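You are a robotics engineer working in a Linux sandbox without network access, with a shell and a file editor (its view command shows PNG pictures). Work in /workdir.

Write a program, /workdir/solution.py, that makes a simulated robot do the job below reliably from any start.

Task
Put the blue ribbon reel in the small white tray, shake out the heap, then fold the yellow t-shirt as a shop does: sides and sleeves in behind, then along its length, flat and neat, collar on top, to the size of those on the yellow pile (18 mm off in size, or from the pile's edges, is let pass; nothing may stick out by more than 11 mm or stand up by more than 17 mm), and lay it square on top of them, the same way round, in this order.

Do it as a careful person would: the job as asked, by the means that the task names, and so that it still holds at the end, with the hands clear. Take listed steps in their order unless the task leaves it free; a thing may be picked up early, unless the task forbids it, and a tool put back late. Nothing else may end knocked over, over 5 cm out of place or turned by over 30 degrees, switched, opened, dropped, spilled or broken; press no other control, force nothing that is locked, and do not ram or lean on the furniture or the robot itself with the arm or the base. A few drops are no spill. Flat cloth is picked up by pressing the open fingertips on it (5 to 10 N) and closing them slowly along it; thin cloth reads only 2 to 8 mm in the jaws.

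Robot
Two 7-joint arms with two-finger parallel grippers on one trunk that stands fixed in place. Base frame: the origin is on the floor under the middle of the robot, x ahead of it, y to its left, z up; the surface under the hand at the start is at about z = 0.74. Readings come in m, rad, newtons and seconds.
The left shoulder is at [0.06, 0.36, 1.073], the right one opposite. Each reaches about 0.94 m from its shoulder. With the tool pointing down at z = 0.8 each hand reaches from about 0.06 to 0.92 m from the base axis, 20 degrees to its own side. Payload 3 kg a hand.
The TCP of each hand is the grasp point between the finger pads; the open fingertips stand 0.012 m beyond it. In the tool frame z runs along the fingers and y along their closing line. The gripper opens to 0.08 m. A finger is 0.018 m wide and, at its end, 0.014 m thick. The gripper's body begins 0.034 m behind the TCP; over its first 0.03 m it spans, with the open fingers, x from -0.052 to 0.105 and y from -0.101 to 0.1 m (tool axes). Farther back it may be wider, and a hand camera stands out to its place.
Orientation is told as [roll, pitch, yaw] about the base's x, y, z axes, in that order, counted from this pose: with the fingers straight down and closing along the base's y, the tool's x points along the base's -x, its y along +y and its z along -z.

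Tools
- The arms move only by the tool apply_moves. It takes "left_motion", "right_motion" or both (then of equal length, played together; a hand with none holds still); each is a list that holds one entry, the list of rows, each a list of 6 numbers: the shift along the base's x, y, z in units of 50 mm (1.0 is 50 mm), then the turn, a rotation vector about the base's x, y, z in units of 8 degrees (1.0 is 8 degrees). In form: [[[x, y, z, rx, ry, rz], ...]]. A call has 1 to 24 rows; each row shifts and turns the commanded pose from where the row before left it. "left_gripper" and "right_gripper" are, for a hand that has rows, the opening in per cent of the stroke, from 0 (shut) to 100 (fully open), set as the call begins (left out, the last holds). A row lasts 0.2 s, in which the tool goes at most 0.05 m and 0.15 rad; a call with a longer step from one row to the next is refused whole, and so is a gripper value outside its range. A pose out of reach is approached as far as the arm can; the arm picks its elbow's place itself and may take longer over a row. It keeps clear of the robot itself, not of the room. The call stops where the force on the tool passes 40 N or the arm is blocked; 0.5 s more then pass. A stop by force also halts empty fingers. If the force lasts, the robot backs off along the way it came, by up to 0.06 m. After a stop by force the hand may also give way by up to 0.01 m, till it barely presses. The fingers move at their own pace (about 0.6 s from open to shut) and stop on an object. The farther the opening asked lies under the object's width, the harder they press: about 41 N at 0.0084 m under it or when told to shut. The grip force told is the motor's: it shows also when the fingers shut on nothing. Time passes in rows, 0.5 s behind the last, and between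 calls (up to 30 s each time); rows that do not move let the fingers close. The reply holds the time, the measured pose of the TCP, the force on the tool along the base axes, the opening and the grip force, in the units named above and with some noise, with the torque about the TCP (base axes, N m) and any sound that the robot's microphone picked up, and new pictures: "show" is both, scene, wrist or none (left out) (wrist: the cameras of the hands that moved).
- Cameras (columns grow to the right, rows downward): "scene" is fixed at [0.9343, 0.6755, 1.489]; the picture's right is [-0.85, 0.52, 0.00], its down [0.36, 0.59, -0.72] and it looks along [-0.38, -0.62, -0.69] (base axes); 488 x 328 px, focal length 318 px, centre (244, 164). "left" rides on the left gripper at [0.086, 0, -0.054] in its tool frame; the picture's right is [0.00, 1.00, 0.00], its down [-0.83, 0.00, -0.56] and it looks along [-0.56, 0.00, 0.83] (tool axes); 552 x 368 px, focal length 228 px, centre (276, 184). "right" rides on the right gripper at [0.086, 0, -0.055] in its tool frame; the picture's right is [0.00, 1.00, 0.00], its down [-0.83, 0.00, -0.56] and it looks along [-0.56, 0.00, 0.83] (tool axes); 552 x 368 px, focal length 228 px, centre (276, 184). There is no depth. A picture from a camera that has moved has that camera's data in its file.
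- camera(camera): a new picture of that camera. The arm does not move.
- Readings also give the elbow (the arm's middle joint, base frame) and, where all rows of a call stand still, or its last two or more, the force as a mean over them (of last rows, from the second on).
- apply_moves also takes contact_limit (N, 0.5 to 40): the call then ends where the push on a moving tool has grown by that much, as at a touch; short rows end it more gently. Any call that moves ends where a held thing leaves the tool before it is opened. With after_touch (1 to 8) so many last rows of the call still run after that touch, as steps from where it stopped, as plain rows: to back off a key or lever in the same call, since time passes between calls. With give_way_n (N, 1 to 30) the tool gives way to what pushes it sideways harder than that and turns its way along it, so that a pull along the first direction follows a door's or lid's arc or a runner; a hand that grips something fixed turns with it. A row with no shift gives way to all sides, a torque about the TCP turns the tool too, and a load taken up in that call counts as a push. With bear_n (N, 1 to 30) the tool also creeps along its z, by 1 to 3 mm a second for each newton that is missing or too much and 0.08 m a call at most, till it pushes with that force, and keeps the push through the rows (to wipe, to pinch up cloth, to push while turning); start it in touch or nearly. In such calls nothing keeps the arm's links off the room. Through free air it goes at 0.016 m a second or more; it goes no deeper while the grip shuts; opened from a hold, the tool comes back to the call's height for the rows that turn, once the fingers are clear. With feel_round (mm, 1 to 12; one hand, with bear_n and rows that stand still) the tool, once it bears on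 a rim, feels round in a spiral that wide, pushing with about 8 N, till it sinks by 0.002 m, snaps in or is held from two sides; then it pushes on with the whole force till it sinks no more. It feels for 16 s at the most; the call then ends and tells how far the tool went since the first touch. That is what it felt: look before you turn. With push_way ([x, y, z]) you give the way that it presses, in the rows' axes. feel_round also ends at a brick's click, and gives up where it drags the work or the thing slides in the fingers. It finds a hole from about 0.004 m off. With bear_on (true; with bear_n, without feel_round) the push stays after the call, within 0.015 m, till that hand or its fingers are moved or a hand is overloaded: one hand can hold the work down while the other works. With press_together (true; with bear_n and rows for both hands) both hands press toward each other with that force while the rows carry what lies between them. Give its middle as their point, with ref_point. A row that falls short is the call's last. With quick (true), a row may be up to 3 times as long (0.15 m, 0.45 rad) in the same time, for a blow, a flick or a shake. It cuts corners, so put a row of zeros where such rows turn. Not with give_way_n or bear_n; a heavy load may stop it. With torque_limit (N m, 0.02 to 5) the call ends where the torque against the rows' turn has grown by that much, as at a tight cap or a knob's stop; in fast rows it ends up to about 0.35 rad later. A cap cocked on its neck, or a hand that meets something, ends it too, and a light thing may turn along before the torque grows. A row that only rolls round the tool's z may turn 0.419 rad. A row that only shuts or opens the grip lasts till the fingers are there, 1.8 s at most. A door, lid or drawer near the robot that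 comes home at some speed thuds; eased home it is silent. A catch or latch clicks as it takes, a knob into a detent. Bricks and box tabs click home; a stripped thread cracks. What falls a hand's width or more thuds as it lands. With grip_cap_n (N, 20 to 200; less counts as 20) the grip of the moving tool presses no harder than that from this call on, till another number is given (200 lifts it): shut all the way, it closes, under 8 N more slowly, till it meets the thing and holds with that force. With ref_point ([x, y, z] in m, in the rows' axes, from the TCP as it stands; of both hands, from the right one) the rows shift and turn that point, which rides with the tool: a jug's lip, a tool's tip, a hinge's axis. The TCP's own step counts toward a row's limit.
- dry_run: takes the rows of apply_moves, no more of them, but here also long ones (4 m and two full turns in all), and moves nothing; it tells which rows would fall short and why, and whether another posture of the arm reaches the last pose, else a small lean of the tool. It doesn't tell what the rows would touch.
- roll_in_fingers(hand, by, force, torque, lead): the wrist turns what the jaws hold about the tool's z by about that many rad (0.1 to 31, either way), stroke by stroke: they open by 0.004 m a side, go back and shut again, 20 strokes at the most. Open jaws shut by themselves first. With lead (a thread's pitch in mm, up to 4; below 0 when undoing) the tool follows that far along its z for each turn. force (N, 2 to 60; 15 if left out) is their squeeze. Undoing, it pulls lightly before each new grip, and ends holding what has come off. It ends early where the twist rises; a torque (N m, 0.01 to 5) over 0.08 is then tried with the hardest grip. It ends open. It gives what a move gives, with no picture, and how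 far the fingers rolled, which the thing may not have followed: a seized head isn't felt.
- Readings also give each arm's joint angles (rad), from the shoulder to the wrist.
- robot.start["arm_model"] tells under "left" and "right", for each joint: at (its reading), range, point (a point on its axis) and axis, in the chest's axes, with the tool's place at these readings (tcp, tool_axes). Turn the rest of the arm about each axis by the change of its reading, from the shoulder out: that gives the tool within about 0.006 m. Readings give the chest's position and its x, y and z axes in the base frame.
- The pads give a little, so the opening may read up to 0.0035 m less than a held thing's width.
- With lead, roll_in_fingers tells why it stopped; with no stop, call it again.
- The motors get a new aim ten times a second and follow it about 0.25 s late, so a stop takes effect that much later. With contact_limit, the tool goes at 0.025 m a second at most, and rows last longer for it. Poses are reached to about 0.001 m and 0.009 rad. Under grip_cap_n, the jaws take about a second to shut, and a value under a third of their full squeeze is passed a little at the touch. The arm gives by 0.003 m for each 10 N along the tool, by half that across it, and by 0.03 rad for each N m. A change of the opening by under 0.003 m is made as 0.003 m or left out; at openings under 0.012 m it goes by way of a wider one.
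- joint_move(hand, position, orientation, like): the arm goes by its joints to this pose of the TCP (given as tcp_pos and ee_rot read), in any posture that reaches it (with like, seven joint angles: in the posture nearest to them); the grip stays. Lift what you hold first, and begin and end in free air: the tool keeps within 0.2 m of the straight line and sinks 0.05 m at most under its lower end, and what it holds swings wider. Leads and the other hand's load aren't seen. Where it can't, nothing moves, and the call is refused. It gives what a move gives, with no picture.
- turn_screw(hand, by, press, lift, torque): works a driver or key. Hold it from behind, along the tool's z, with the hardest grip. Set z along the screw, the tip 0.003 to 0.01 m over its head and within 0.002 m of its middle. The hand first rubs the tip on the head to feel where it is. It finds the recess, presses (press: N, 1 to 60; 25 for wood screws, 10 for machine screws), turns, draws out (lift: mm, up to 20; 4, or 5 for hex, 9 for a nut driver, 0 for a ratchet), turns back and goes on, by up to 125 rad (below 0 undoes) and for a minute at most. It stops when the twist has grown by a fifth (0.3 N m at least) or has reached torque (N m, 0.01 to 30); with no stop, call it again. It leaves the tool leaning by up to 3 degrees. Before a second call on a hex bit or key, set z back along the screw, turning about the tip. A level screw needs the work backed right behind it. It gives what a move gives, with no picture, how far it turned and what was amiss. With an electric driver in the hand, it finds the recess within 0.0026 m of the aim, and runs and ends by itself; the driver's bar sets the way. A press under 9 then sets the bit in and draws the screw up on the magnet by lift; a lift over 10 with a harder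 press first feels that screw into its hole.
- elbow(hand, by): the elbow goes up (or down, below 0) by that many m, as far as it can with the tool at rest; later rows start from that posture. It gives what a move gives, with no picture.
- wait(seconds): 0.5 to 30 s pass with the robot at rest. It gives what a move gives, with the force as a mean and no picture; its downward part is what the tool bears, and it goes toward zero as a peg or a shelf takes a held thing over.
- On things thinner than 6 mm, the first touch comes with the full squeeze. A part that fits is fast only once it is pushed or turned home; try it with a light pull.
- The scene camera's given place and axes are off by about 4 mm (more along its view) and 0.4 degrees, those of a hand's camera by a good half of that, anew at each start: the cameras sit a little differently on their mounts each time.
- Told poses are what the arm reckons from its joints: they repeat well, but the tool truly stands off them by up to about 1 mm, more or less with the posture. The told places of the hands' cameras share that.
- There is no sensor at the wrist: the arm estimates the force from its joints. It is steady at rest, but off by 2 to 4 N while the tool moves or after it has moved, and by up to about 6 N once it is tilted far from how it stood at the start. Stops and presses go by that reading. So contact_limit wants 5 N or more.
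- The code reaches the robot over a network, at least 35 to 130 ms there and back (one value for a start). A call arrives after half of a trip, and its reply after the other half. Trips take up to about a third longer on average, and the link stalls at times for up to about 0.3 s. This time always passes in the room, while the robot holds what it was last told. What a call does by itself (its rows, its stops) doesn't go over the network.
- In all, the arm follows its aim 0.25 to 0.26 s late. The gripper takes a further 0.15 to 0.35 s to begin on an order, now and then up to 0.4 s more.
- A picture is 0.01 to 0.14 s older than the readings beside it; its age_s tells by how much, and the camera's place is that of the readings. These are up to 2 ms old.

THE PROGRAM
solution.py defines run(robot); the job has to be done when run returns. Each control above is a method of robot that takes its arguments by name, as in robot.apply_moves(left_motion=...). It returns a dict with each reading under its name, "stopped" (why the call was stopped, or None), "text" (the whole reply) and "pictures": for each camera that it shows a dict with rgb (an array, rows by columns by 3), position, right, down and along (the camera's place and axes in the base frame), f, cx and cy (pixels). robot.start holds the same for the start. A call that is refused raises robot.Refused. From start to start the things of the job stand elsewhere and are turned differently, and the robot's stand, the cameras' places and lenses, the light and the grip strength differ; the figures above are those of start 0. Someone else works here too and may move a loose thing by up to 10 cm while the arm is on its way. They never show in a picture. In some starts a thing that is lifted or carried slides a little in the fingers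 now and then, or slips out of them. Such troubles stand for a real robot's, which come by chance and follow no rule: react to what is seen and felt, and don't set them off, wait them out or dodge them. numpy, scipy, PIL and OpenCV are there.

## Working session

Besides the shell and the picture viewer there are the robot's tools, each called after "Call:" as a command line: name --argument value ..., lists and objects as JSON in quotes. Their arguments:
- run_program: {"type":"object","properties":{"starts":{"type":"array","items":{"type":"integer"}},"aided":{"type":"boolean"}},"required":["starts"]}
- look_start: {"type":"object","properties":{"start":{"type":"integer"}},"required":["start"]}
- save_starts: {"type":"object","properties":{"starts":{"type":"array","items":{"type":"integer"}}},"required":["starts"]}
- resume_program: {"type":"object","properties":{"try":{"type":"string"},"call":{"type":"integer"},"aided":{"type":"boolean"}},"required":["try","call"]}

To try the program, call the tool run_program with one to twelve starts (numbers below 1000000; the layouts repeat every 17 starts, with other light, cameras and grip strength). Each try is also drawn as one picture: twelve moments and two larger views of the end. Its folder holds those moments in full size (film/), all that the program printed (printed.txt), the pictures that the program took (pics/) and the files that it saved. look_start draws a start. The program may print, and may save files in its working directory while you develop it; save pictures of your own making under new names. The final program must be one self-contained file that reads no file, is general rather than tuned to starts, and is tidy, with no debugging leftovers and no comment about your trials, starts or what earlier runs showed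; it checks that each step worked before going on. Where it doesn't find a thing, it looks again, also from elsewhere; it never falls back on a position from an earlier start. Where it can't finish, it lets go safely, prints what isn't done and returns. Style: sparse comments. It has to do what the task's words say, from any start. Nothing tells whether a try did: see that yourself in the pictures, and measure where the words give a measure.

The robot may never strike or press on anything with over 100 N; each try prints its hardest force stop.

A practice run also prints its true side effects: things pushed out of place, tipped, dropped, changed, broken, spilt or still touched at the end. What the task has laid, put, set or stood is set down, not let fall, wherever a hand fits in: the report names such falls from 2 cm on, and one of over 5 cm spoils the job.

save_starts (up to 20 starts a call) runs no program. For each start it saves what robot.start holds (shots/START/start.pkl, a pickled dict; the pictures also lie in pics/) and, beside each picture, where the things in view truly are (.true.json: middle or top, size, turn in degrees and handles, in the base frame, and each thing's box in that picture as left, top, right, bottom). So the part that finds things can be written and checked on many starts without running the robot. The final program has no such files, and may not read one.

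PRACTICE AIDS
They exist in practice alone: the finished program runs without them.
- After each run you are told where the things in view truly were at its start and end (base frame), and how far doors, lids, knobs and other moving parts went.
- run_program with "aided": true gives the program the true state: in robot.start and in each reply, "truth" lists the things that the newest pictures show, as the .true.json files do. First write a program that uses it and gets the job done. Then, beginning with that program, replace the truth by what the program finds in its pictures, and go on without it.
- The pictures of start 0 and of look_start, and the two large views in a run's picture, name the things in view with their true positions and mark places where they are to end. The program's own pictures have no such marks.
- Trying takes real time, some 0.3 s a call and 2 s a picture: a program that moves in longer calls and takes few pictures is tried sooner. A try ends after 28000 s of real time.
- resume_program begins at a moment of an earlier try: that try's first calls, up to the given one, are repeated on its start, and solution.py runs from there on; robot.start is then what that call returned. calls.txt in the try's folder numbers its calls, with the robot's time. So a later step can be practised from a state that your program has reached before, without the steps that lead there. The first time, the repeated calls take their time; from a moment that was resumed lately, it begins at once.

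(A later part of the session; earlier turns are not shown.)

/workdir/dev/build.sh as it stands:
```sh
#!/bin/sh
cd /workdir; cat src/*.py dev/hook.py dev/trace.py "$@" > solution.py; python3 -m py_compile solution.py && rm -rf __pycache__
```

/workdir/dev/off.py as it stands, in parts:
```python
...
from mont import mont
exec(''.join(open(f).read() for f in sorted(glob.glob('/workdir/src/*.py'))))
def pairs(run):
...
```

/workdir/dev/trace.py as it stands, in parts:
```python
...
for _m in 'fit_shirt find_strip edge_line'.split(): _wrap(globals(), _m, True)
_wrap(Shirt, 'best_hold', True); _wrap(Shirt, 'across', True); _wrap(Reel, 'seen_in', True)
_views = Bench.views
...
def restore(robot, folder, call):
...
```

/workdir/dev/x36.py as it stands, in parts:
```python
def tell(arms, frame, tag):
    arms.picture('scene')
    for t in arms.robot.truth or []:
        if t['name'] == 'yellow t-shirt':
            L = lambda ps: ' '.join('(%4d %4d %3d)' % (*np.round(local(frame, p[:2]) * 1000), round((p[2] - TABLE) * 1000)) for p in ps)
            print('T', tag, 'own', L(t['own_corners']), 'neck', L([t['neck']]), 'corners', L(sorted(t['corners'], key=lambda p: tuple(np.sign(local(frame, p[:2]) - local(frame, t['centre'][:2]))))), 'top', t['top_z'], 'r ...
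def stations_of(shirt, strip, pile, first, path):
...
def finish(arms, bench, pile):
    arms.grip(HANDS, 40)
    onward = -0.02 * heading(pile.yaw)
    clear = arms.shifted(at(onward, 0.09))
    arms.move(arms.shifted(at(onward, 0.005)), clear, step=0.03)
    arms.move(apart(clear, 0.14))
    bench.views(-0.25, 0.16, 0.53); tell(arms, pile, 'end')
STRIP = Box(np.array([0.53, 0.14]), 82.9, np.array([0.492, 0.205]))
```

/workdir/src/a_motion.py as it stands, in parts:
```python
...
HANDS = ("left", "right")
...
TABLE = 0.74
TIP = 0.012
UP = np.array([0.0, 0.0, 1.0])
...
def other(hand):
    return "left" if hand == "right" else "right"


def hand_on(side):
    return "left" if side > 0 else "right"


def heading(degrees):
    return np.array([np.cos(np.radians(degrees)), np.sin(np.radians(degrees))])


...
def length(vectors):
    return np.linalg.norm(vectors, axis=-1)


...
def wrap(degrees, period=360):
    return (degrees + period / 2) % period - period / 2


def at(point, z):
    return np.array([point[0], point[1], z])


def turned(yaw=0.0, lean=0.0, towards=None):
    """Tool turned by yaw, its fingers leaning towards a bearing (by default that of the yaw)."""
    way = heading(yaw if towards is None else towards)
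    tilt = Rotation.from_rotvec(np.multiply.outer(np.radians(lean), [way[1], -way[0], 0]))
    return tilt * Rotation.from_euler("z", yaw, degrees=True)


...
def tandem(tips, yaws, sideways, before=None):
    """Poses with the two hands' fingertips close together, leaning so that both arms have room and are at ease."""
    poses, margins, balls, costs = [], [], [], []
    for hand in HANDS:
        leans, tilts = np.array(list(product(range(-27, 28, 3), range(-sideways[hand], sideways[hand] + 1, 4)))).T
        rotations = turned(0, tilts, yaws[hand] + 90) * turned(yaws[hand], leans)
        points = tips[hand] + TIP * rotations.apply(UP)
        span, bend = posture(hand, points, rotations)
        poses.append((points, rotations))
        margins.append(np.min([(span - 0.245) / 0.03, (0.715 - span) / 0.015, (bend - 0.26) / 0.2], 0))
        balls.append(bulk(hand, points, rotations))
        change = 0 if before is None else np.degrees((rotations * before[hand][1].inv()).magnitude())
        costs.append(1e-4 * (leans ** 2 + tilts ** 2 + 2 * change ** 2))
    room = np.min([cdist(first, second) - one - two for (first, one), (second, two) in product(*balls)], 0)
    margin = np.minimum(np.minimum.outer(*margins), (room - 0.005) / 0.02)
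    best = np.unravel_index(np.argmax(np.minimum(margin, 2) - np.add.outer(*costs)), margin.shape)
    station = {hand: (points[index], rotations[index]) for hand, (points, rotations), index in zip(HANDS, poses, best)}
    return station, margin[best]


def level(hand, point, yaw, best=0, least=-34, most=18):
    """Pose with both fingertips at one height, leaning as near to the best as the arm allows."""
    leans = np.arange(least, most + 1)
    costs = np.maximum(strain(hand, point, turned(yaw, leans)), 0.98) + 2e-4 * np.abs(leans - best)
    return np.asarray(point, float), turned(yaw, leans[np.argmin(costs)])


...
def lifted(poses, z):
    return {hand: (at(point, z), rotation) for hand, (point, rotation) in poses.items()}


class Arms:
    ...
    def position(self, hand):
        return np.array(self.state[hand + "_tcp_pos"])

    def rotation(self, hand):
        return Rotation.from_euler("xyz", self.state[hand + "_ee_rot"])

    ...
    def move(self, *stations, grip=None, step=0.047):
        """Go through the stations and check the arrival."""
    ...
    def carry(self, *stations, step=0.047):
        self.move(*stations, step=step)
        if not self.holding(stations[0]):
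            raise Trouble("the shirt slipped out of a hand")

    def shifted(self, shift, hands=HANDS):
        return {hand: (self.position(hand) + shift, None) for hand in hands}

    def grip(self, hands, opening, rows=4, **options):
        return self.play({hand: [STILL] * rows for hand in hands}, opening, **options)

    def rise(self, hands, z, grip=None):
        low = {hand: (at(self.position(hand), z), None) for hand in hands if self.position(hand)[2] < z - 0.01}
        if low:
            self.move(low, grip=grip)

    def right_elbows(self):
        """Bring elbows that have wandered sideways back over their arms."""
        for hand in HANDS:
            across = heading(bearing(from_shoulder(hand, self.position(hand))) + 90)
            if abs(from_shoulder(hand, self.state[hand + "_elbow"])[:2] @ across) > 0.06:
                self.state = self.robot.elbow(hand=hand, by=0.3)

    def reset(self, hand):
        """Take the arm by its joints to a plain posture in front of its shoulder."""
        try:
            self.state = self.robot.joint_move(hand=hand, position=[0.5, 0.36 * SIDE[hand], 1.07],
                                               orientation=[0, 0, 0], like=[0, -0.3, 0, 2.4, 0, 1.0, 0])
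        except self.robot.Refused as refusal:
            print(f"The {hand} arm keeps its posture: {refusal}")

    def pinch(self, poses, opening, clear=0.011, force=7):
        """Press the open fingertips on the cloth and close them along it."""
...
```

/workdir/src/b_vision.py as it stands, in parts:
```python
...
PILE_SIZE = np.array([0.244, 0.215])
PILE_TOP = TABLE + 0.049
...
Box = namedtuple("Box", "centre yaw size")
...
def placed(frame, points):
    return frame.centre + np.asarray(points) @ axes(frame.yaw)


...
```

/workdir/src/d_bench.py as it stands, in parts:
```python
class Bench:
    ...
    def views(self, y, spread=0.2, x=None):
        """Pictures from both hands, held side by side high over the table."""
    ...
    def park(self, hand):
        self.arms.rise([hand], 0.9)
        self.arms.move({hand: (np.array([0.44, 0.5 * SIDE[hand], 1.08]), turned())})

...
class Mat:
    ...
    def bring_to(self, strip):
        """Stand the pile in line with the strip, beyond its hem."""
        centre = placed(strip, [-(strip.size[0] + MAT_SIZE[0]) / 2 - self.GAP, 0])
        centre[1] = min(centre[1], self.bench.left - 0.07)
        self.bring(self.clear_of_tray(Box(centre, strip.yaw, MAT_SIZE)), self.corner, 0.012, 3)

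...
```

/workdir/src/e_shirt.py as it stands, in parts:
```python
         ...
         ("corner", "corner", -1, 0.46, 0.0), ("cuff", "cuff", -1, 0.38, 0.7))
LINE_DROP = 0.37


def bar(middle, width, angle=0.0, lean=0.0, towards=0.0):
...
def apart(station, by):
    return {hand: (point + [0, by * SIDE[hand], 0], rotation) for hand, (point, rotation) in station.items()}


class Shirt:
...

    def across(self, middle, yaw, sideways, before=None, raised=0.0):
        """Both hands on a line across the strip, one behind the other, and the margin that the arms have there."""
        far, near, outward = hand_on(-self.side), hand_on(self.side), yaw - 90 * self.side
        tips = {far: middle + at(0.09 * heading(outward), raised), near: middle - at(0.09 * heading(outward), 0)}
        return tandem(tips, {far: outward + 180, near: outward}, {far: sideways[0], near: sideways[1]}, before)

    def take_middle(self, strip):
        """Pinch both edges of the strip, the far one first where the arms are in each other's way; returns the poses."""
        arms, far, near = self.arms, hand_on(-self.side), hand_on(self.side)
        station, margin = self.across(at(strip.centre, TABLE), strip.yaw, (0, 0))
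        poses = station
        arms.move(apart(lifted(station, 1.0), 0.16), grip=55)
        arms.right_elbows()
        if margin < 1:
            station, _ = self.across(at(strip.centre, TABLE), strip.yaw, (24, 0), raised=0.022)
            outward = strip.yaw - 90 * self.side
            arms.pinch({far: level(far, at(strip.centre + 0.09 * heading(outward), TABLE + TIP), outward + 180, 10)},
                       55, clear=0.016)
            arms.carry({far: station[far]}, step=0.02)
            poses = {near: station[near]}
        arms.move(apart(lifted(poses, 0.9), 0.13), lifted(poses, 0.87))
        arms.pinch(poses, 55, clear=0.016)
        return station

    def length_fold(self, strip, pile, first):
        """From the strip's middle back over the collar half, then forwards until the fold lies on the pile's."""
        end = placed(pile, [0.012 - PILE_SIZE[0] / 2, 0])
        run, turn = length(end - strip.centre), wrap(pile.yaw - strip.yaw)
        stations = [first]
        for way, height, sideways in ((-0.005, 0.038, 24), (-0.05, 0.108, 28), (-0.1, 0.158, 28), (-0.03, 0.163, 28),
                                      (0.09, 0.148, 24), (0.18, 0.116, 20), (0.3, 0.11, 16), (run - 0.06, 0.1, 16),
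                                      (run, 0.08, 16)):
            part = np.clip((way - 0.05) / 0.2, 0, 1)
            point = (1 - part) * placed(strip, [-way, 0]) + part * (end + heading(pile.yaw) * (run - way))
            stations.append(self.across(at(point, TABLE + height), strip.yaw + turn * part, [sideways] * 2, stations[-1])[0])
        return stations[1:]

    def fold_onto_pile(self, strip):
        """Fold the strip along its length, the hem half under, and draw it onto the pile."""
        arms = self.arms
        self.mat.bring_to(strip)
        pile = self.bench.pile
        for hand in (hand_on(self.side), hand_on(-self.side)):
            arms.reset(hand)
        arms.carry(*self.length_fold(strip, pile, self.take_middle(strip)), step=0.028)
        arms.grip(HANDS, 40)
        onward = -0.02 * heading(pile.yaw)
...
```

View /tmp/a.png

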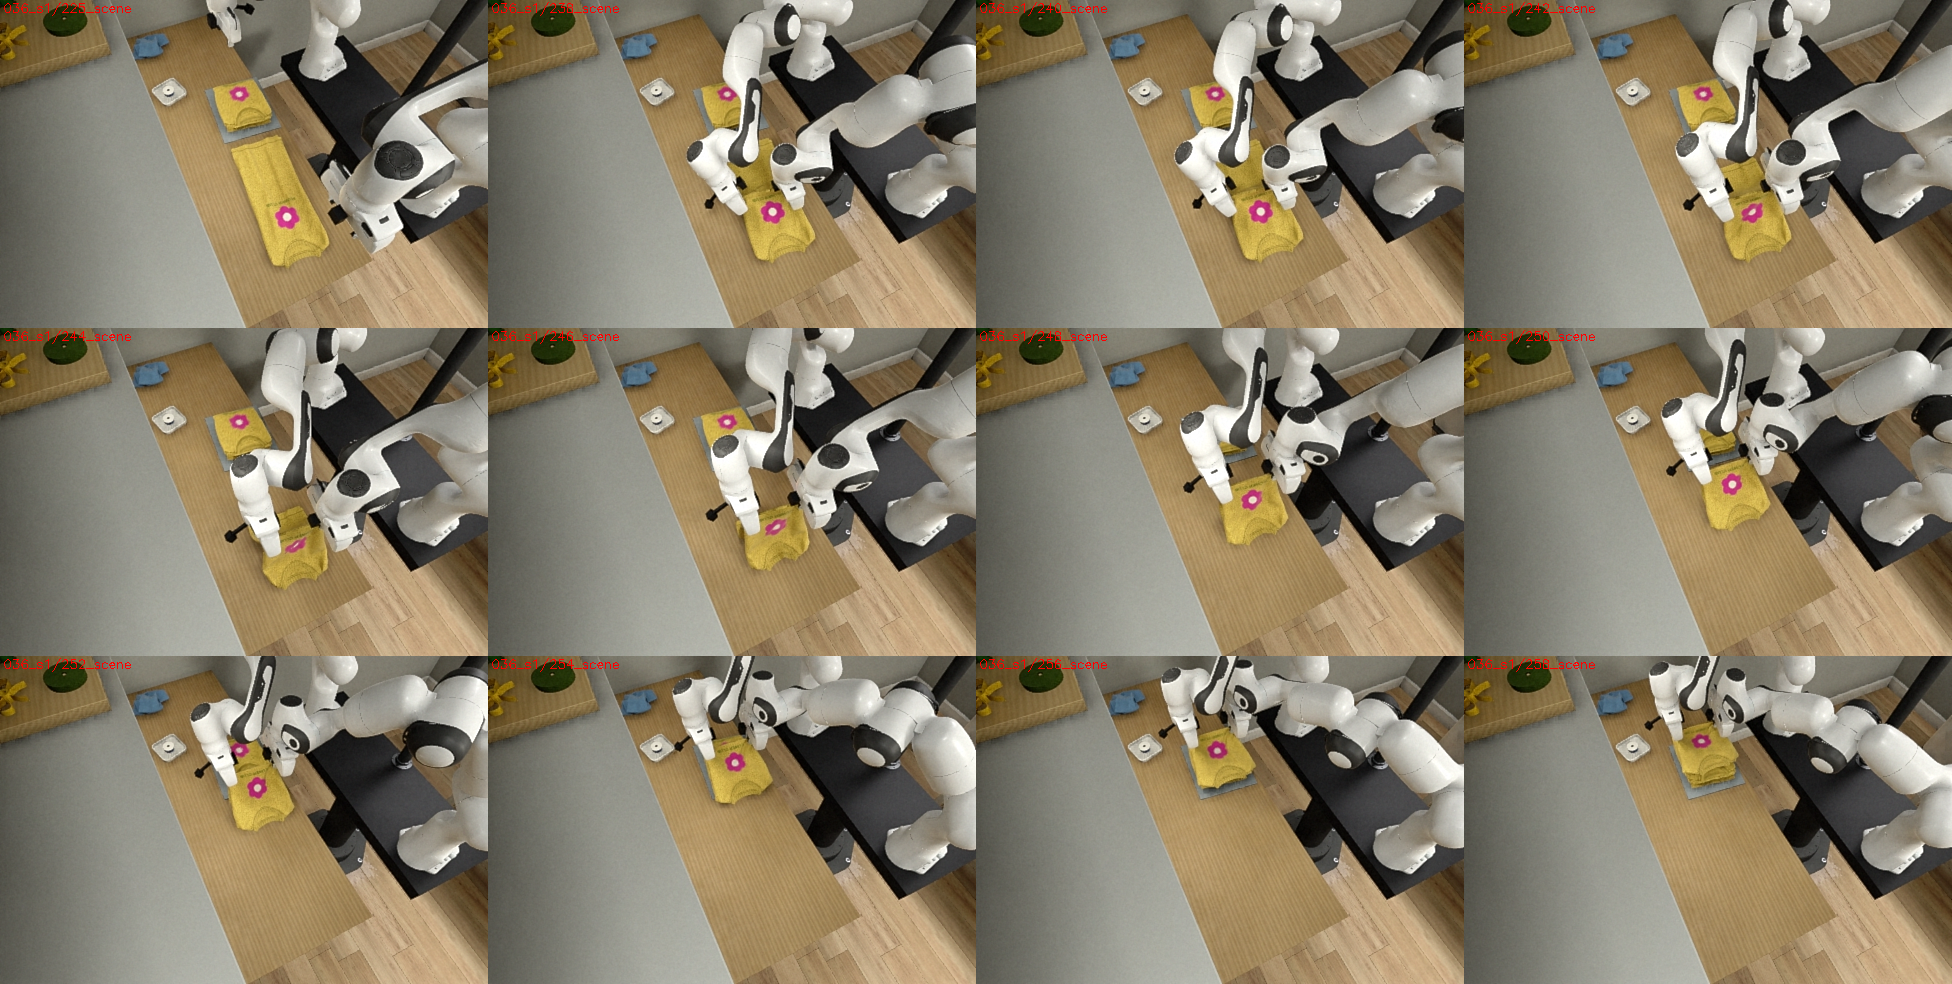

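```bash
cd /workdir && grep -n -E 'bear_n|^T pinched' runs/036_start1/log.txt | cut -c1-120; head -20 runs/036_start1/calls.txt | tail -3; sed -n 184,200p runs/036_start1/calls.txt
cat >> dev/x36.py <<'E'
def trial(robot, path, call=196, logs=99):
    arms, bench, mat, shirt = restore(robot, '035_start1', call)
    pile = bench.pile = Box(np.array([0.476, -0.285]), 83.8, PILE_SIZE)
    first = {h: (arms.position(h), arms.rotation(h)) for h in HANDS}
    sts = stations_of(shirt, STRIP, pile, first, path)
    for i in range(0, len(sts), 2):
        arms.carry(*sts[i:i + 2], step=0.028); tell(arms, STRIP, i + 1)
    finish(arms, bench, pile)
E
cat > dev/e37.py <<'E'
def run(robot):
    trial(robot, lambda run: ((0, 0.038, 24), (0.0, 0.075, 24), (0.05, 0.085, 24), (0.1, 0.085, 24), (0.18, 0.085, 20), (0.26, 0.09, 20), (0.32, 0.095, 16), (run - 0.13, 0.095, 16), (run - 0.06, 0.09, 16), (run, 0.08, 16)))
E
sh dev/build.sh dev/x36.py dev/e37.py
```

```text
7:  #189 t=417.6 bear_n=7 r [0.62, 0.129, 0.757] [0, -9, 173] F[0.6, 0.2, 2.6] g0.0439  
8:  #190 t=419.0 bear_n=7 r [0.62, 0.128, 0.756] [0, -9, 173] F[-0.2, -0.7, 7.5] g0.0439  
9:  #191 t=425.1 bear_n=7 right_g=0.0 r [0.62, 0.13, 0.756] [0, -9, 173] F[0.8, 1.1, 7.0] g0.0060  
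13:  #195 t=431.2 bear_n=7 l [0.446, 0.151, 0.762] [0, 12, -7] F[-1.1, 0.3, 1.8] g0.0434  
14:  #196 t=432.6 bear_n=7 l [0.445, 0.151, 0.758] [0, 12, -7] F[-1.3, 0.1, 7.8] g0.0434  
15:  #197 t=436.2 bear_n=7 left_gr=0.0 l [0.445, 0.151, 0.758] [0, 12, -7] F[0.1, 0.8, 8.3] g0.0039  
16:T pinched own (-221   52  10) (-219  -68   2) ( 133   42   5) ( 143  -33   1) neck ( 216   -5   2) corners (-217 -112
18 20.7 s apply_moves
19 22.3 s apply_moves
20 23.7 s apply_moves
184 407.4 s joint_move
185 408.5 s wait
186 408.6 s camera
187 413.8 s apply_moves
188 416.2 s apply_moves
189 417.6 s apply_moves
190 419.0 s apply_moves
191 425.1 s apply_moves
192 426.5 s apply_moves
193 428.3 s apply_moves
194 429.9 s apply_moves
195 431.2 s apply_moves
196 432.6 s apply_moves
197 436.2 s apply_moves
198 436.3 s camera
199 437.9 s apply_moves
200 438.0 s camera
```

```bash
cd /workdir && sed -i 's/call=196/call=197/' dev/x36.py && sh dev/build.sh dev/x36.py dev/e37.py
```

```text
(no output)
```

Call:
resume_program --try "036_start1" --call 197 --aided true

```text
start 1: the program ran to its end; ended at 459 s after 18 calls; force stops 0; side effects: tee board was pushed out of place; picture: runs/037_start1/film.png
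truly, at the start (base frame, m): blue ribbon reel middle [0.514, 0.015, 0.8], turned -76.0 degrees; small white tray top [0.73, -0.496, 0.744], turned -74.0 degrees; yellow t-shirt middle [0.808, 0.372, 0.775], its own corners (two of the hem, then the upper outer ends) [[0.869, 0.394, 0.741], [0.816, 0.349, 0.741], [0.704, 0.387, 0.742], [0.785, 0.412, 0.741]], the middle of its top edge [0.793, 0.394, 0.817], 17% lying open; folded yellow t-shirt middle [0.578, 0.032, 0.779], turned -75.0 degrees; folded yellow t-shirt middle [0.586, 0.041, 0.758], turned -76.0 degrees; grey pile mat middle [0.582, 0.033, 0.744], turned -76.0 degrees
truly, at the end (base frame, m): blue ribbon reel middle [0.732, -0.496, 0.755], turned -127.0 degrees; small white tray top [0.73, -0.496, 0.744], turned -74.0 degrees; yellow t-shirt middle [0.47, -0.294, 0.8], its own corners (two of the hem, then the upper outer ends) [[0.434, -0.19, 0.795], [0.553, -0.19, 0.8], [0.429, -0.254, 0.805], [0.5, -0.247, 0.795]], the middle of its top edge [0.481, -0.176, 0.794], 29% lying open
```

```bash
cd /workdir; grep -E '^T |Trace|Error|Trouble' runs/037_start1/log.txt | cut -c1-330; python3 dev/pk.py 036_start1:-1 037_start1:-1
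```

```text
T 1 own (-204   50  10) (-204  -65   2) ( 110   46   6) ( 119  -27   1) neck ( 193    0   2) corners (-202 -108   2) (-210  104   4) ( 187  -98  24) ( 181  108  14) top 0.831 real 169
T 3 own (-204   50  10) (-204  -65   2) (   1   49   5) (  10  -24   1) neck (  85    4   2) corners (-202 -108   2) (-210  104   3) (  79  -94  24) (  73  111  14) top 0.842 real 180
T 5 own (-238   42  11) (-231  -61   2) (-154   51  15) (-146  -20   1) neck ( -69    7   2) corners (-260  -99  84) (-271  108  81) ( -73  -90  24) ( -85  115  12) top 0.848 real 193
T 7 own (-257   50   4) (-261  -57   4) (-283   53  40) (-273  -17  25) neck (-207   12   2) corners (-403 -101  91) (-411  107  81) (-199  -87  24) (-226  121  12) top 0.853 real 207
T 9 own (-339   54  55) (-325  -64  60) (-403   52  65) (-388  -18  55) neck (-320   10  54) corners (-534 -102  76) (-542  102  67) (-321 -106  50) (-341  121  58) top 0.839 real 224
T end own (  90   52  55) ( 103  -66  60) (  26   50  65) (  40  -20  55) neck ( 109    7  54) corners (-117 -101  68) (-120  106  61) ( 105 -108  50) (  91  118  58) top 0.824 real 259
Box(centre=array([ 0.47756449, -0.28444654]), yaw=83.42016411452244, size=array([0.3 , 0.25])) Box(centre=array([ 0.47037254, -0.29811834]), yaw=83.42016411452244, size=array([0.27012685, 0.25630059]))
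036_start1:-1 h [-8 20 25 32 52]
Box(centre=array([ 0.47696821, -0.2826305 ]), yaw=83.84398936127474, size=array([0.3 , 0.25])) Box(centre=array([ 0.47359485, -0.2822386 ]), yaw=83.84398936127474, size=array([0.25413467, 0.24167689]))
037_start1:-1 h [14 21 26 30 37]
```

View /tmp/a.png

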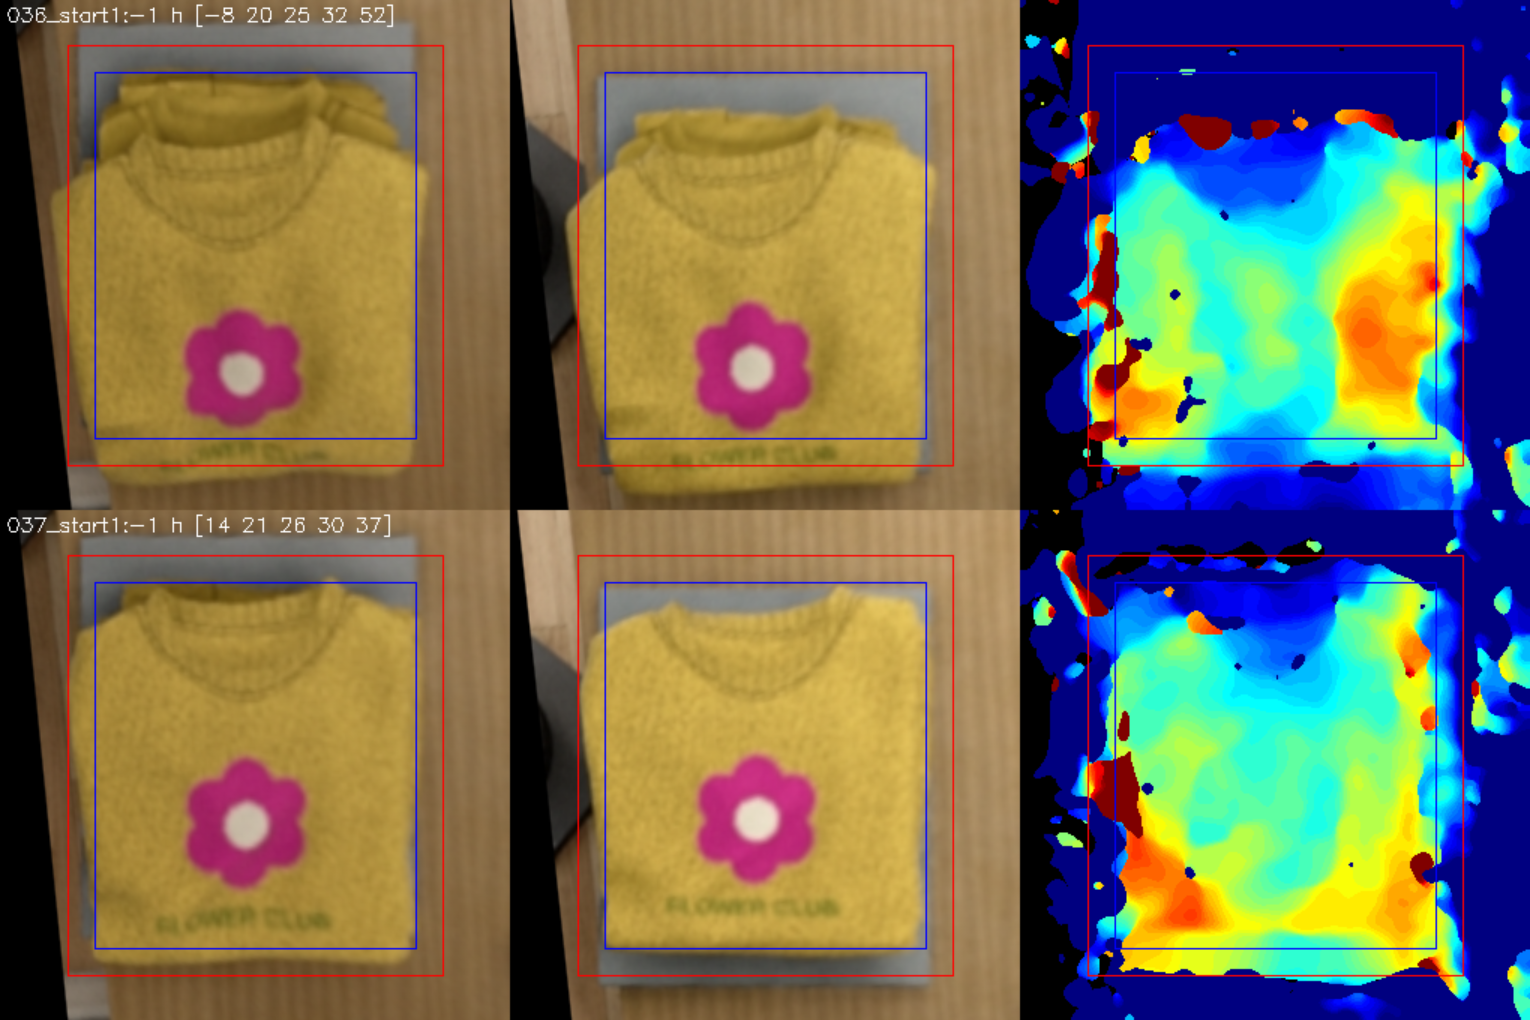

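```bash
cd /workdir && tail -4 runs/037_start1/calls.txt; cat > dev/e38.py <<'E'
def run(robot):
    arms, bench, mat, shirt = restore(robot, '035_start1', 215)
    pile = bench.pile = Box(np.array([0.476, -0.285]), 83.8, PILE_SIZE)
    bench.park('left')
    def pat(u, v, force, opening=25, yaw=pile.yaw - 90):
        p = placed(pile, [u, v]); r = turned(yaw)
        arms.move({'right': (at(p, 0.88), r)}, {'right': (at(p, 0.822), r)}, grip=opening)
        for _ in range(3):
            arms.grip(['right'], None, bear_n=force)
            if arms.state['right_ft_force'][2] > force - 2: break
        arms.move({'right': (at(p, 0.87), r)})
        tell(arms, pile, 'pat')
    pat(-0.085, 0.08, 15); pat(-0.09, -0.085, 15)
    bench.views(-0.25, 0.16, 0.53); tell(arms, pile, 'end')
E
sh dev/build.sh dev/x36.py dev/e38.py
```

```text
212 458.4 s apply_moves
213 458.5 s camera
214 458.6 s camera
215 458.9 s camera
```

Call:
resume_program --try "037_start1" --call 215 --aided true

```text
start 1: the program ran to its end; ended at 478 s after 15 calls; force stops 0; side effects: tee board was pushed out of place; picture: runs/038_start1/film.png
truly, at the start (base frame, m): blue ribbon reel middle [0.514, 0.015, 0.8], turned -76.0 degrees; small white tray top [0.73, -0.496, 0.744], turned -74.0 degrees; yellow t-shirt middle [0.808, 0.372, 0.775], its own corners (two of the hem, then the upper outer ends) [[0.869, 0.394, 0.741], [0.816, 0.349, 0.741], [0.704, 0.387, 0.742], [0.785, 0.412, 0.741]], the middle of its top edge [0.793, 0.394, 0.817], 17% lying open; folded yellow t-shirt middle [0.578, 0.032, 0.779], turned -75.0 degrees; folded yellow t-shirt middle [0.586, 0.041, 0.758], turned -76.0 degrees; grey pile mat middle [0.582, 0.033, 0.744], turned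 -76.0 degrees
truly, at the end (base frame, m): blue ribbon reel middle [0.732, -0.496, 0.755], turned -127.0 degrees; small white tray top [0.73, -0.496, 0.744], turned -74.0 degrees; yellow t-shirt middle [0.47, -0.295, 0.799], its own corners (two of the hem, then the upper outer ends) [[0.434, -0.19, 0.795], [0.553, -0.19, 0.801], [0.43, -0.254, 0.805], [0.5, -0.247, 0.795]], the middle of its top edge [0.482, -0.176, 0.794], 30% lying open
```

```bash
cd /workdir; grep -E '^T |Trace|Error|Trouble|bear' runs/038_start1/log.txt | cut -c1-330; python3 dev/pk.py 037_start1:-1 038_start1:-1
```

```text
  #219 t=467.4 bear_n=15 r [0.388, -0.36, 0.809] [0, 0, -6] F[-3.9, -1.2, 16.9] g0.0203  
T pat own (  90   52  55) ( 104  -66  60) (  26   49  65) (  40  -20  55) neck ( 109    7  54) corners (-117 -101  68) (-122  105  66) ( 105 -108  50) (  91  118  58) top 0.822 real 175
  #223 t=471.7 bear_n=15 r [0.552, -0.384, 0.809] [0, 0, -6] F[-0.5, 0.0, 13.6] g0.0205  
T pat own (  90   52  55) ( 103  -66  61) (  26   49  65) (  40  -20  55) neck ( 109    6  54) corners (-119 -103  60) (-123  105  65) ( 105 -108  50) (  90  118  59) top 0.822 real 198
T end own (  90   52  55) ( 103  -66  61) (  26   49  65) (  40  -20  55) neck ( 109    6  54) corners (-119 -103  60) (-123  105  65) ( 105 -108  50) (  90  118  59) top 0.822 real 203
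Box(centre=array([ 0.47696821, -0.2826305 ]), yaw=83.84398936127474, size=array([0.3 , 0.25])) Box(centre=array([ 0.47359485, -0.2822386 ]), yaw=83.84398936127474, size=array([0.25413467, 0.24167689]))
037_start1:-1 h [14 21 26 30 37]
Box(centre=array([ 0.47709526, -0.28238138]), yaw=83.7634247446772, size=array([0.3 , 0.25])) Box(centre=array([ 0.47375255, -0.28276772]), yaw=83.7634247446772, size=array([0.25729743, 0.24255596]))
038_start1:-1 h [15 22 25 27 52]
```

View /tmp/a.png

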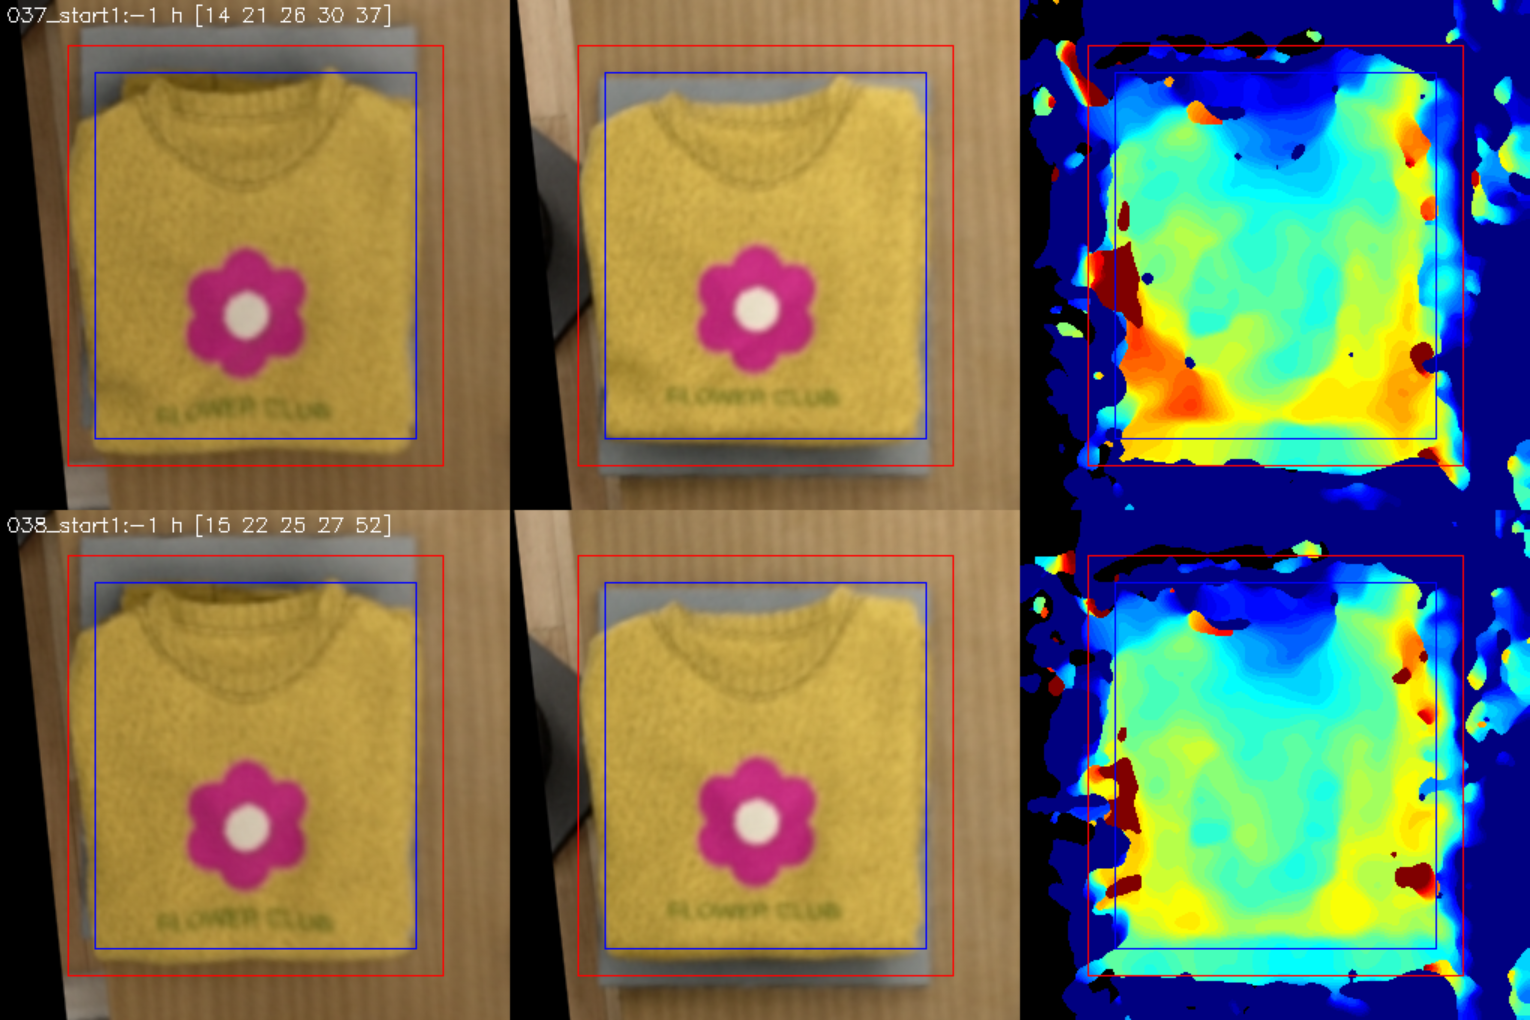

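```bash
cd /workdir && cat > dev/ed.py <<'E'
def sub(p,old,new,count=1):
    s=open(p).read(); assert s.count(old)>=1,(p,old); open(p,'w').write(s.replace(old,new,count))
def cut(p,a,b,new):
    s=open(p).read(); i=s.index(a); j=len(s) if b is None else s.index(b,i); open(p,'w').write(s[:i]+new+s[j:])
A,B,C,D,S,F=['/workdir/src/'+n+'.py' for n in 'a_motion b_vision c_cloth d_bench e_shirt f_run'.split()]
E
python3 - <<'E'
exec(open('/workdir/dev/ed.py').read())
cut(S,"    def take_middle(self",None,'''    def take_middle(self, strip):
        """Pinch both edges of the strip, the far one first, which then leans out of the way; returns the poses."""
        arms, far, near = self.arms, hand_on(-self.side), hand_on(self.side)
        outward = strip.yaw - 90 * self.side
        first = {far: level(far, at(strip.centre + REACH_OUT * heading(outward), TABLE + TIP), outward + 180, 10)}
        station = self.across(at(strip.centre, TABLE), strip.yaw, (24, 0), raised=0.022)
        second = {near: station[near]}
        for hand in (near, far):
            arms.reset(hand)
        arms.move(apart(lifted(first | second, 1.0), 0.16), grip=55)
        arms.right_elbows()
        arms.pinch(first, 55, clear=0.016)
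        arms.carry({far: station[far]}, step=0.02)
        arms.move(apart(lifted(second, 0.9), 0.13), lifted(second, 0.87))
        arms.pinch(second, 55, clear=0.016)
        return station

    def length_fold(self, strip, pile, first):
        """From the strip's middle low over the hem half, which rolls under, until the fold lies on the pile's."""
        end = placed(pile, [0.018 - PILE_SIZE[0] / 2, 0])
        run, turn = length(end - strip.centre), wrap(pile.yaw - strip.yaw)
        stations = [first]
        for way, height, sideways in ((0, 0.038, 24), (0, 0.075, 24), (0.05, 0.085, 24), (0.18, 0.085, 20),
                                      (0.32, 0.095, 16), (run - 0.13, 0.095, 16), (run - 0.06, 0.09, 16), (run, 0.08, 16)):
            part = np.clip((way - 0.05) / 0.2, 0, 1)
            point = (1 - part) * placed(strip, [-way, 0]) + part * (end + heading(pile.yaw) * (run - way))
            stations.append(self.across(at(point, TABLE + height), strip.yaw + turn * part, [sideways] * 2, stations[-1]))
        return stations[1:]

    def pat(self, hand, pile):
        """Press the fold and the rolled sides flat."""
        spots = ((-0.072, 0), (-0.072, 1), (0.05, 1), (0.05, -1), (-0.072, -1))
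        stations = []
        for forward, side in spots:
            point, rotation = level(hand, at(placed(pile, [forward, 0.083 * side]), PILE_TOP + 0.011 + TIP),
                                    pile.yaw + 90 * self.side)
            stations += [{hand: (point + up * UP, rotation)} for up in (0.04, 0.04, 0, 0, 0, 0.04)]
        self.arms.move(*stations, grip=55)

    def fold_onto_pile(self, strip):
        """Fold the strip along its length, the hem half under, and draw it onto the pile."""
        arms = self.arms
        self.mat.bring_to(strip)
        pile = self.bench.pile
        arms.carry(*self.length_fold(strip, pile, self.take_middle(strip)), step=0.028)
        arms.grip(HANDS, 40)
        onward = -0.02 * heading(pile.yaw)
        clear = arms.shifted(at(onward, 0.09))
        arms.move(arms.shifted(at(onward, 0.005)), clear, step=0.03)
        arms.move(apart(clear, 0.14))
        self.bench.park(hand_on(self.side))
        self.pat(hand_on(-self.side), pile)
''')
cut(S,"    def across(self","    def take_middle",'''    def across(self, middle, yaw, sideways, before=None, raised=0.0):
        """Both hands on a line across the strip, one behind the other."""
        far, near, outward = hand_on(-self.side), hand_on(self.side), yaw - 90 * self.side
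        offset = REACH_OUT * heading(outward)
        tips = {far: middle + at(offset, raised), near: middle - at(offset, 0)}
        return tandem(tips, {far: outward + 180, near: outward}, {far: sideways[0], near: sideways[1]}, before)

''')
sub(S,"LINE_DROP = 0.37\n","LINE_DROP = 0.37\nREACH_OUT = 0.087\n")
sub(A,"""    station = {hand: (points[index], rotations[index]) for hand, (points, rotations), index in zip(HANDS, poses, best)}
    return station, margin[best]""","""    return {hand: (points[index], rotations[index]) for hand, (points, rotations), index in zip(HANDS, poses, best)}""")
E
cat > dev/e39.py <<'E'
def run(robot):
    arms, bench, mat, shirt = restore(robot, '035_start1', 184)
    pile = bench.pile = Box(np.array([0.476, -0.285]), 83.8, PILE_SIZE)
    mat.bring_to = lambda strip: None
    arms.reset = lambda hand: None
    stations = []
    for u, v in ((0, -1), (1, -1), (1, 1), (0, 1)):
        poses = {'left': level('left', at(placed(STRIP, [0.07 + 0.12 * u, 0.087 * v]), TABLE + 0.006 + TIP), STRIP.yaw - 90),
                 'right': level('right', at(placed(STRIP, [-0.19 + 0.12 * u, 0.087 * v]), TABLE + 0.006 + TIP), STRIP.yaw - 90)}
        if not stations: arms.move(lifted(poses, 0.9), grip=55)
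        stations += [{h: (p + up * UP, r) for h, (p, r) in poses.items()} for up in (0.04, 0.04, 0, 0, 0, 0.04)]
    arms.move(*stations)
    arms.rise(HANDS, 0.9); tell(arms, STRIP, 'patted')
    _lf = shirt.length_fold
    def lf(*a): tell(arms, STRIP, 'pinched'); return _lf(*a)
    shirt.length_fold = lf
    _pat = shirt.pat
    def pat(*a): tell(arms, pile, 'laid'); _pat(*a)
    shirt.pat = pat
    shirt.fold_onto_pile(STRIP)
    bench.views(-0.25, 0.16, 0.53); tell(arms, pile, 'end')
E
sed -i "s/ _wrap(Shirt, 'across', True);//" dev/trace.py; sh dev/build.sh dev/x36.py dev/e39.py
```

```text
(no output)
```

Call:
resume_program --try "035_start1" --call 184 --aided true

```text
start 1: the program crashed; ended at 483 s after 32 calls; force stops 0; side effects: tee board was pushed out of place; picture: runs/039_start1/film.png
truly, at the start (base frame, m): blue ribbon reel middle [0.514, 0.015, 0.8], turned -76.0 degrees; small white tray top [0.73, -0.496, 0.744], turned -74.0 degrees; yellow t-shirt middle [0.808, 0.372, 0.775], its own corners (two of the hem, then the upper outer ends) [[0.869, 0.394, 0.741], [0.816, 0.349, 0.741], [0.704, 0.387, 0.742], [0.785, 0.412, 0.741]], the middle of its top edge [0.793, 0.394, 0.817], 17% lying open; folded yellow t-shirt middle [0.578, 0.032, 0.779], turned -75.0 degrees; folded yellow t-shirt middle [0.586, 0.041, 0.758], turned -76.0 degrees; grey pile mat middle [0.582, 0.033, 0.744], turned -76.0 degrees
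truly, at the end (base frame, m): blue ribbon reel middle [0.732, -0.496, 0.755], turned -127.0 degrees; small white tray top [0.73, -0.496, 0.744], turned -74.0 degrees; yellow t-shirt middle [0.471, -0.292, 0.799], its own corners (two of the hem, then the upper outer ends) [[0.437, -0.191, 0.795], [0.553, -0.191, 0.799], [0.432, -0.248, 0.801], [0.503, -0.24, 0.795]], the middle of its top edge [0.488, -0.173, 0.791], 30% lying open
Traceback (most recent call last):
  File "solution.py", line 1431, in run
    bench.views(-0.25, 0.16, 0.53); tell(arms, pile, 'end')
    ~~~~~~~~~~~^^^^^^^^^^^^^^^^^^^
  File "solution.py", line 1356, in _views2
    pickle.dump({c: {k: tuple(v) if isinstance(v, Box) else v for k, v in vars(o).items() if k not in ('arms', 'bench', 'mat', 'robot', 'state') or isinstance(v, Box)} for c, o in _objs.items() if c != 'Arms'}, open('state%03d.pkl' % _n[0], 'wb'))
    ~~~~~~~~~~~^^^^^^^^^^^^^^^^^^^^^^^^^^^^^^^^^^^^^^^^^^^^^^^^^^^^^^^^^^^^^^^^^^^^^^^^^^^^^^^^^^^^^^^^^^^^^^^^^^^^^^^^^^^^^^^^^^^^^^^^^^^^^^^^^^^^^^^^^^^^^^^^^^^^^^^^^^^^^^^^^^^^^^^^^^^^^^^^^^^^^^^^^^^^^^^^^^^^^^^^^^^^^^^^^^^^^^^^^^^^^^^^^^^^^^^^
AttributeError: Can't get local object 'run.<locals>.<lambda>'
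```

```bash
cd /workdir; grep -E '^T |Trace|Error|Trouble|  #' runs/039_start1/log.txt | cut -c1-230; python3 dev/pk.py 038_start1:-1 039_start1:-1
```

```text
  #185 t=408.5 wait {'seconds': 0.5}
  #186 t=411.4 left_gr=55.0 right_g=55.0 l [0.625, 0.198, 0.899] [0, 0, -7] F[-0.1, -0.1, 0.0] g0.0434 r [0.592, -0.06, 0.9] [0, 0, -7] F[0.7, 0.3, -1.0] g0.0439  
  #187 t=417.7  l [0.467, 0.34, 0.759] [0, 0, -7] F[-0.1, 0.8, 3.3] g0.0434 r [0.434, 0.082, 0.757] [0, 0, -7] F[-0.7, -0.3, 1.4] g0.0439  
  #188 t=420.2  l [0.452, 0.22, 0.798] [0, 0, -7] F[-1.5, -1.1, 1.1] g0.0434 r [0.42, -0.037, 0.797] [0, 0, -7] F[0.9, 1.3, -0.1] g0.0439  
  #189 t=421.4  l [0.452, 0.22, 0.901] [0, 0, -7] F[-0.8, 1.4, 0.6] g0.0434 r [0.42, -0.037, 0.9] [0, 0, -7] F[1.7, 0.6, -1.4] g0.0439  
T patted own (-232   48  11) (-233  -59   2) ( 150   42   6) ( 149  -37   1) neck ( 235   -1   2) corners (-232 -108  12) (-237  101   3) ( 225 -102  14) ( 222  102  10) top 0.762 real 27
  #191 t=427.1 right_g=55.0 left_gr=55.0 l [0.447, 0.312, 0.999] [0, 12, -7] F[-0.8, 0.2, 1.8] g0.0434 r [0.617, -0.03, 1.001] [0, -10, 173] F[0.1, 0.8, 0.1] g0.0439  
  #192 t=428.2 elbow {'hand': 'right', 'by': 0.3}
  #193 t=430.6 right_g=55.0 r [0.619, 0.13, 0.769] [0, -10, 173] F[0.0, 1.6, 0.0] g0.0439  
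  #194 t=432.0 bear_n=7 r [0.618, 0.13, 0.758] [0, -10, 173] F[0.8, 0.8, 1.8] g0.0439  
  #195 t=433.4 bear_n=7 r [0.618, 0.13, 0.757] [0, -10, 173] F[1.1, 0.5, 5.9] g0.0439  
  #196 t=439.6 bear_n=7 right_g=0.0 r [0.618, 0.131, 0.756] [0, -10, 173] F[0.4, 1.6, 7.1] g0.0062  
  #197 t=441.1  r [0.62, 0.123, 0.768] [-27, -24, -175] F[0.8, 1.5, -0.8] g0.0057  
  #198 t=442.9  l [0.446, 0.151, 0.87] [0, 12, -7] F[-0.3, 0.6, 1.4] g0.0434  
  #199 t=444.4 left_gr=55.0 l [0.449, 0.15, 0.768] [0, 12, -7] F[-0.8, -0.3, 1.0] g0.0434  
  #200 t=445.8 bear_n=7 l [0.448, 0.15, 0.761] [0, 12, -7] F[-0.8, -0.9, 2.1] g0.0434  
  #201 t=447.2 bear_n=7 l [0.448, 0.15, 0.759] [0, 12, -7] F[-0.8, -0.9, 6.2] g0.0434  
  #202 t=450.4 bear_n=7 left_gr=0.0 l [0.448, 0.15, 0.759] [0, 12, -7] F[-1.5, -0.3, 7.4] g0.0034  
T pinched own (-221   52  11) (-220  -68   2) ( 136   40   5) ( 143  -35   1) neck ( 217   -9   2) corners (-218 -111   2) (-226  106   4) ( 204 -109  19) ( 198  108   1) top 0.777 real 108
  #204 t=456.4  l [0.382, -0.338, 0.836] [-2, -4, -6] F[-1.7, 0.3, 1.2] g0.0034 r [0.558, -0.359, 0.838] [-4, -11, 175] F[0.8, 1.3, -0.5] g0.0057  
  #205 t=457.4  l [0.376, -0.376, 0.829] [-8, -6, -6] F[-0.5, 0.6, -0.5] g0.0034 r [0.553, -0.399, 0.831] [-4, -9, 174] F[0.8, 1.4, 0.7] g0.0057  
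  #206 t=459.4 left_gr=40.0 right_g=40.0 l [0.376, -0.376, 0.829] [-8, -6, -6] F[-1.3, 0.1, 0.2] g0.0325 r [0.553, -0.398, 0.831] [-4, -9, 174] F[1.0, 1.3, 0.8] g0.0317  
  #207 t=460.8  l [0.375, -0.396, 0.919] [-10, -7, -5] F[-1.8, 0.0, 0.9] g0.0325 r [0.55, -0.419, 0.922] [-4, -9, 174] F[0.0, 0.0, -1.4] g0.0317  
  #208 t=462.0  l [0.374, -0.256, 0.919] [-10, -7, -5] F[-1.7, -1.1, 0.3] g0.0325 r [0.551, -0.558, 0.921] [-4, -9, 175] F[0.2, 0.4, -1.2] g0.0317  
  #209 t=466.0  l [0.44, 0.5, 1.081] [0, 0, 0] F[-0.2, -0.8, 1.0] g0.0325  
T laid own (  89   49  55) ( 102  -66  59) (  32   47  61) (  48  -22  55) neck ( 113    0  51) corners (-116 -101  67) (-118  105  62) ( 107 -105  53) (  99  114  60) top 0.822 real 179
  #211 t=471.7 right_g=55.0 r [0.399, -0.226, 0.812] [0, 0, 174] F[0.5, 1.1, 2.0] g0.0437  
  #212 t=476.0 right_g=55.0 r [0.552, -0.365, 0.853] [0, 0, 174] F[0.2, 0.8, -0.4] g0.0437  
  #213 t=477.3 right_g=100.0 r [0.552, -0.365, 0.88] [0, 0, 174] F[0.4, 0.6, -1.1] g0.0798  
  #214 t=482.5 left_gr=100.0 right_g=100.0 l [0.529, -0.091, 1.222] [-1, 9, 0] F[-2.6, 1.0, 0.3] g0.0798 r [0.53, -0.409, 1.22] [0, 10, 0] F[-0.6, 0.6, -0.3] g0.0798  
Box(centre=array([ 0.47709526, -0.28238138]), yaw=83.7634247446772, size=array([0.3 , 0.25])) Box(centre=array([ 0.47375255, -0.28276772]), yaw=83.7634247446772, size=array([0.25729743, 0.24255596]))
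038_start1:-1 h [15 22 25 27 52]
Box(centre=array([ 0.47661373, -0.28261576]), yaw=83.86051303345761, size=array([0.3 , 0.25])) Box(centre=array([ 0.47300984, -0.28366244]), yaw=83.86051303345761, size=array([0.25329546, 0.24191897]))
039_start1:-1 h [15 21 24 28 57]
```

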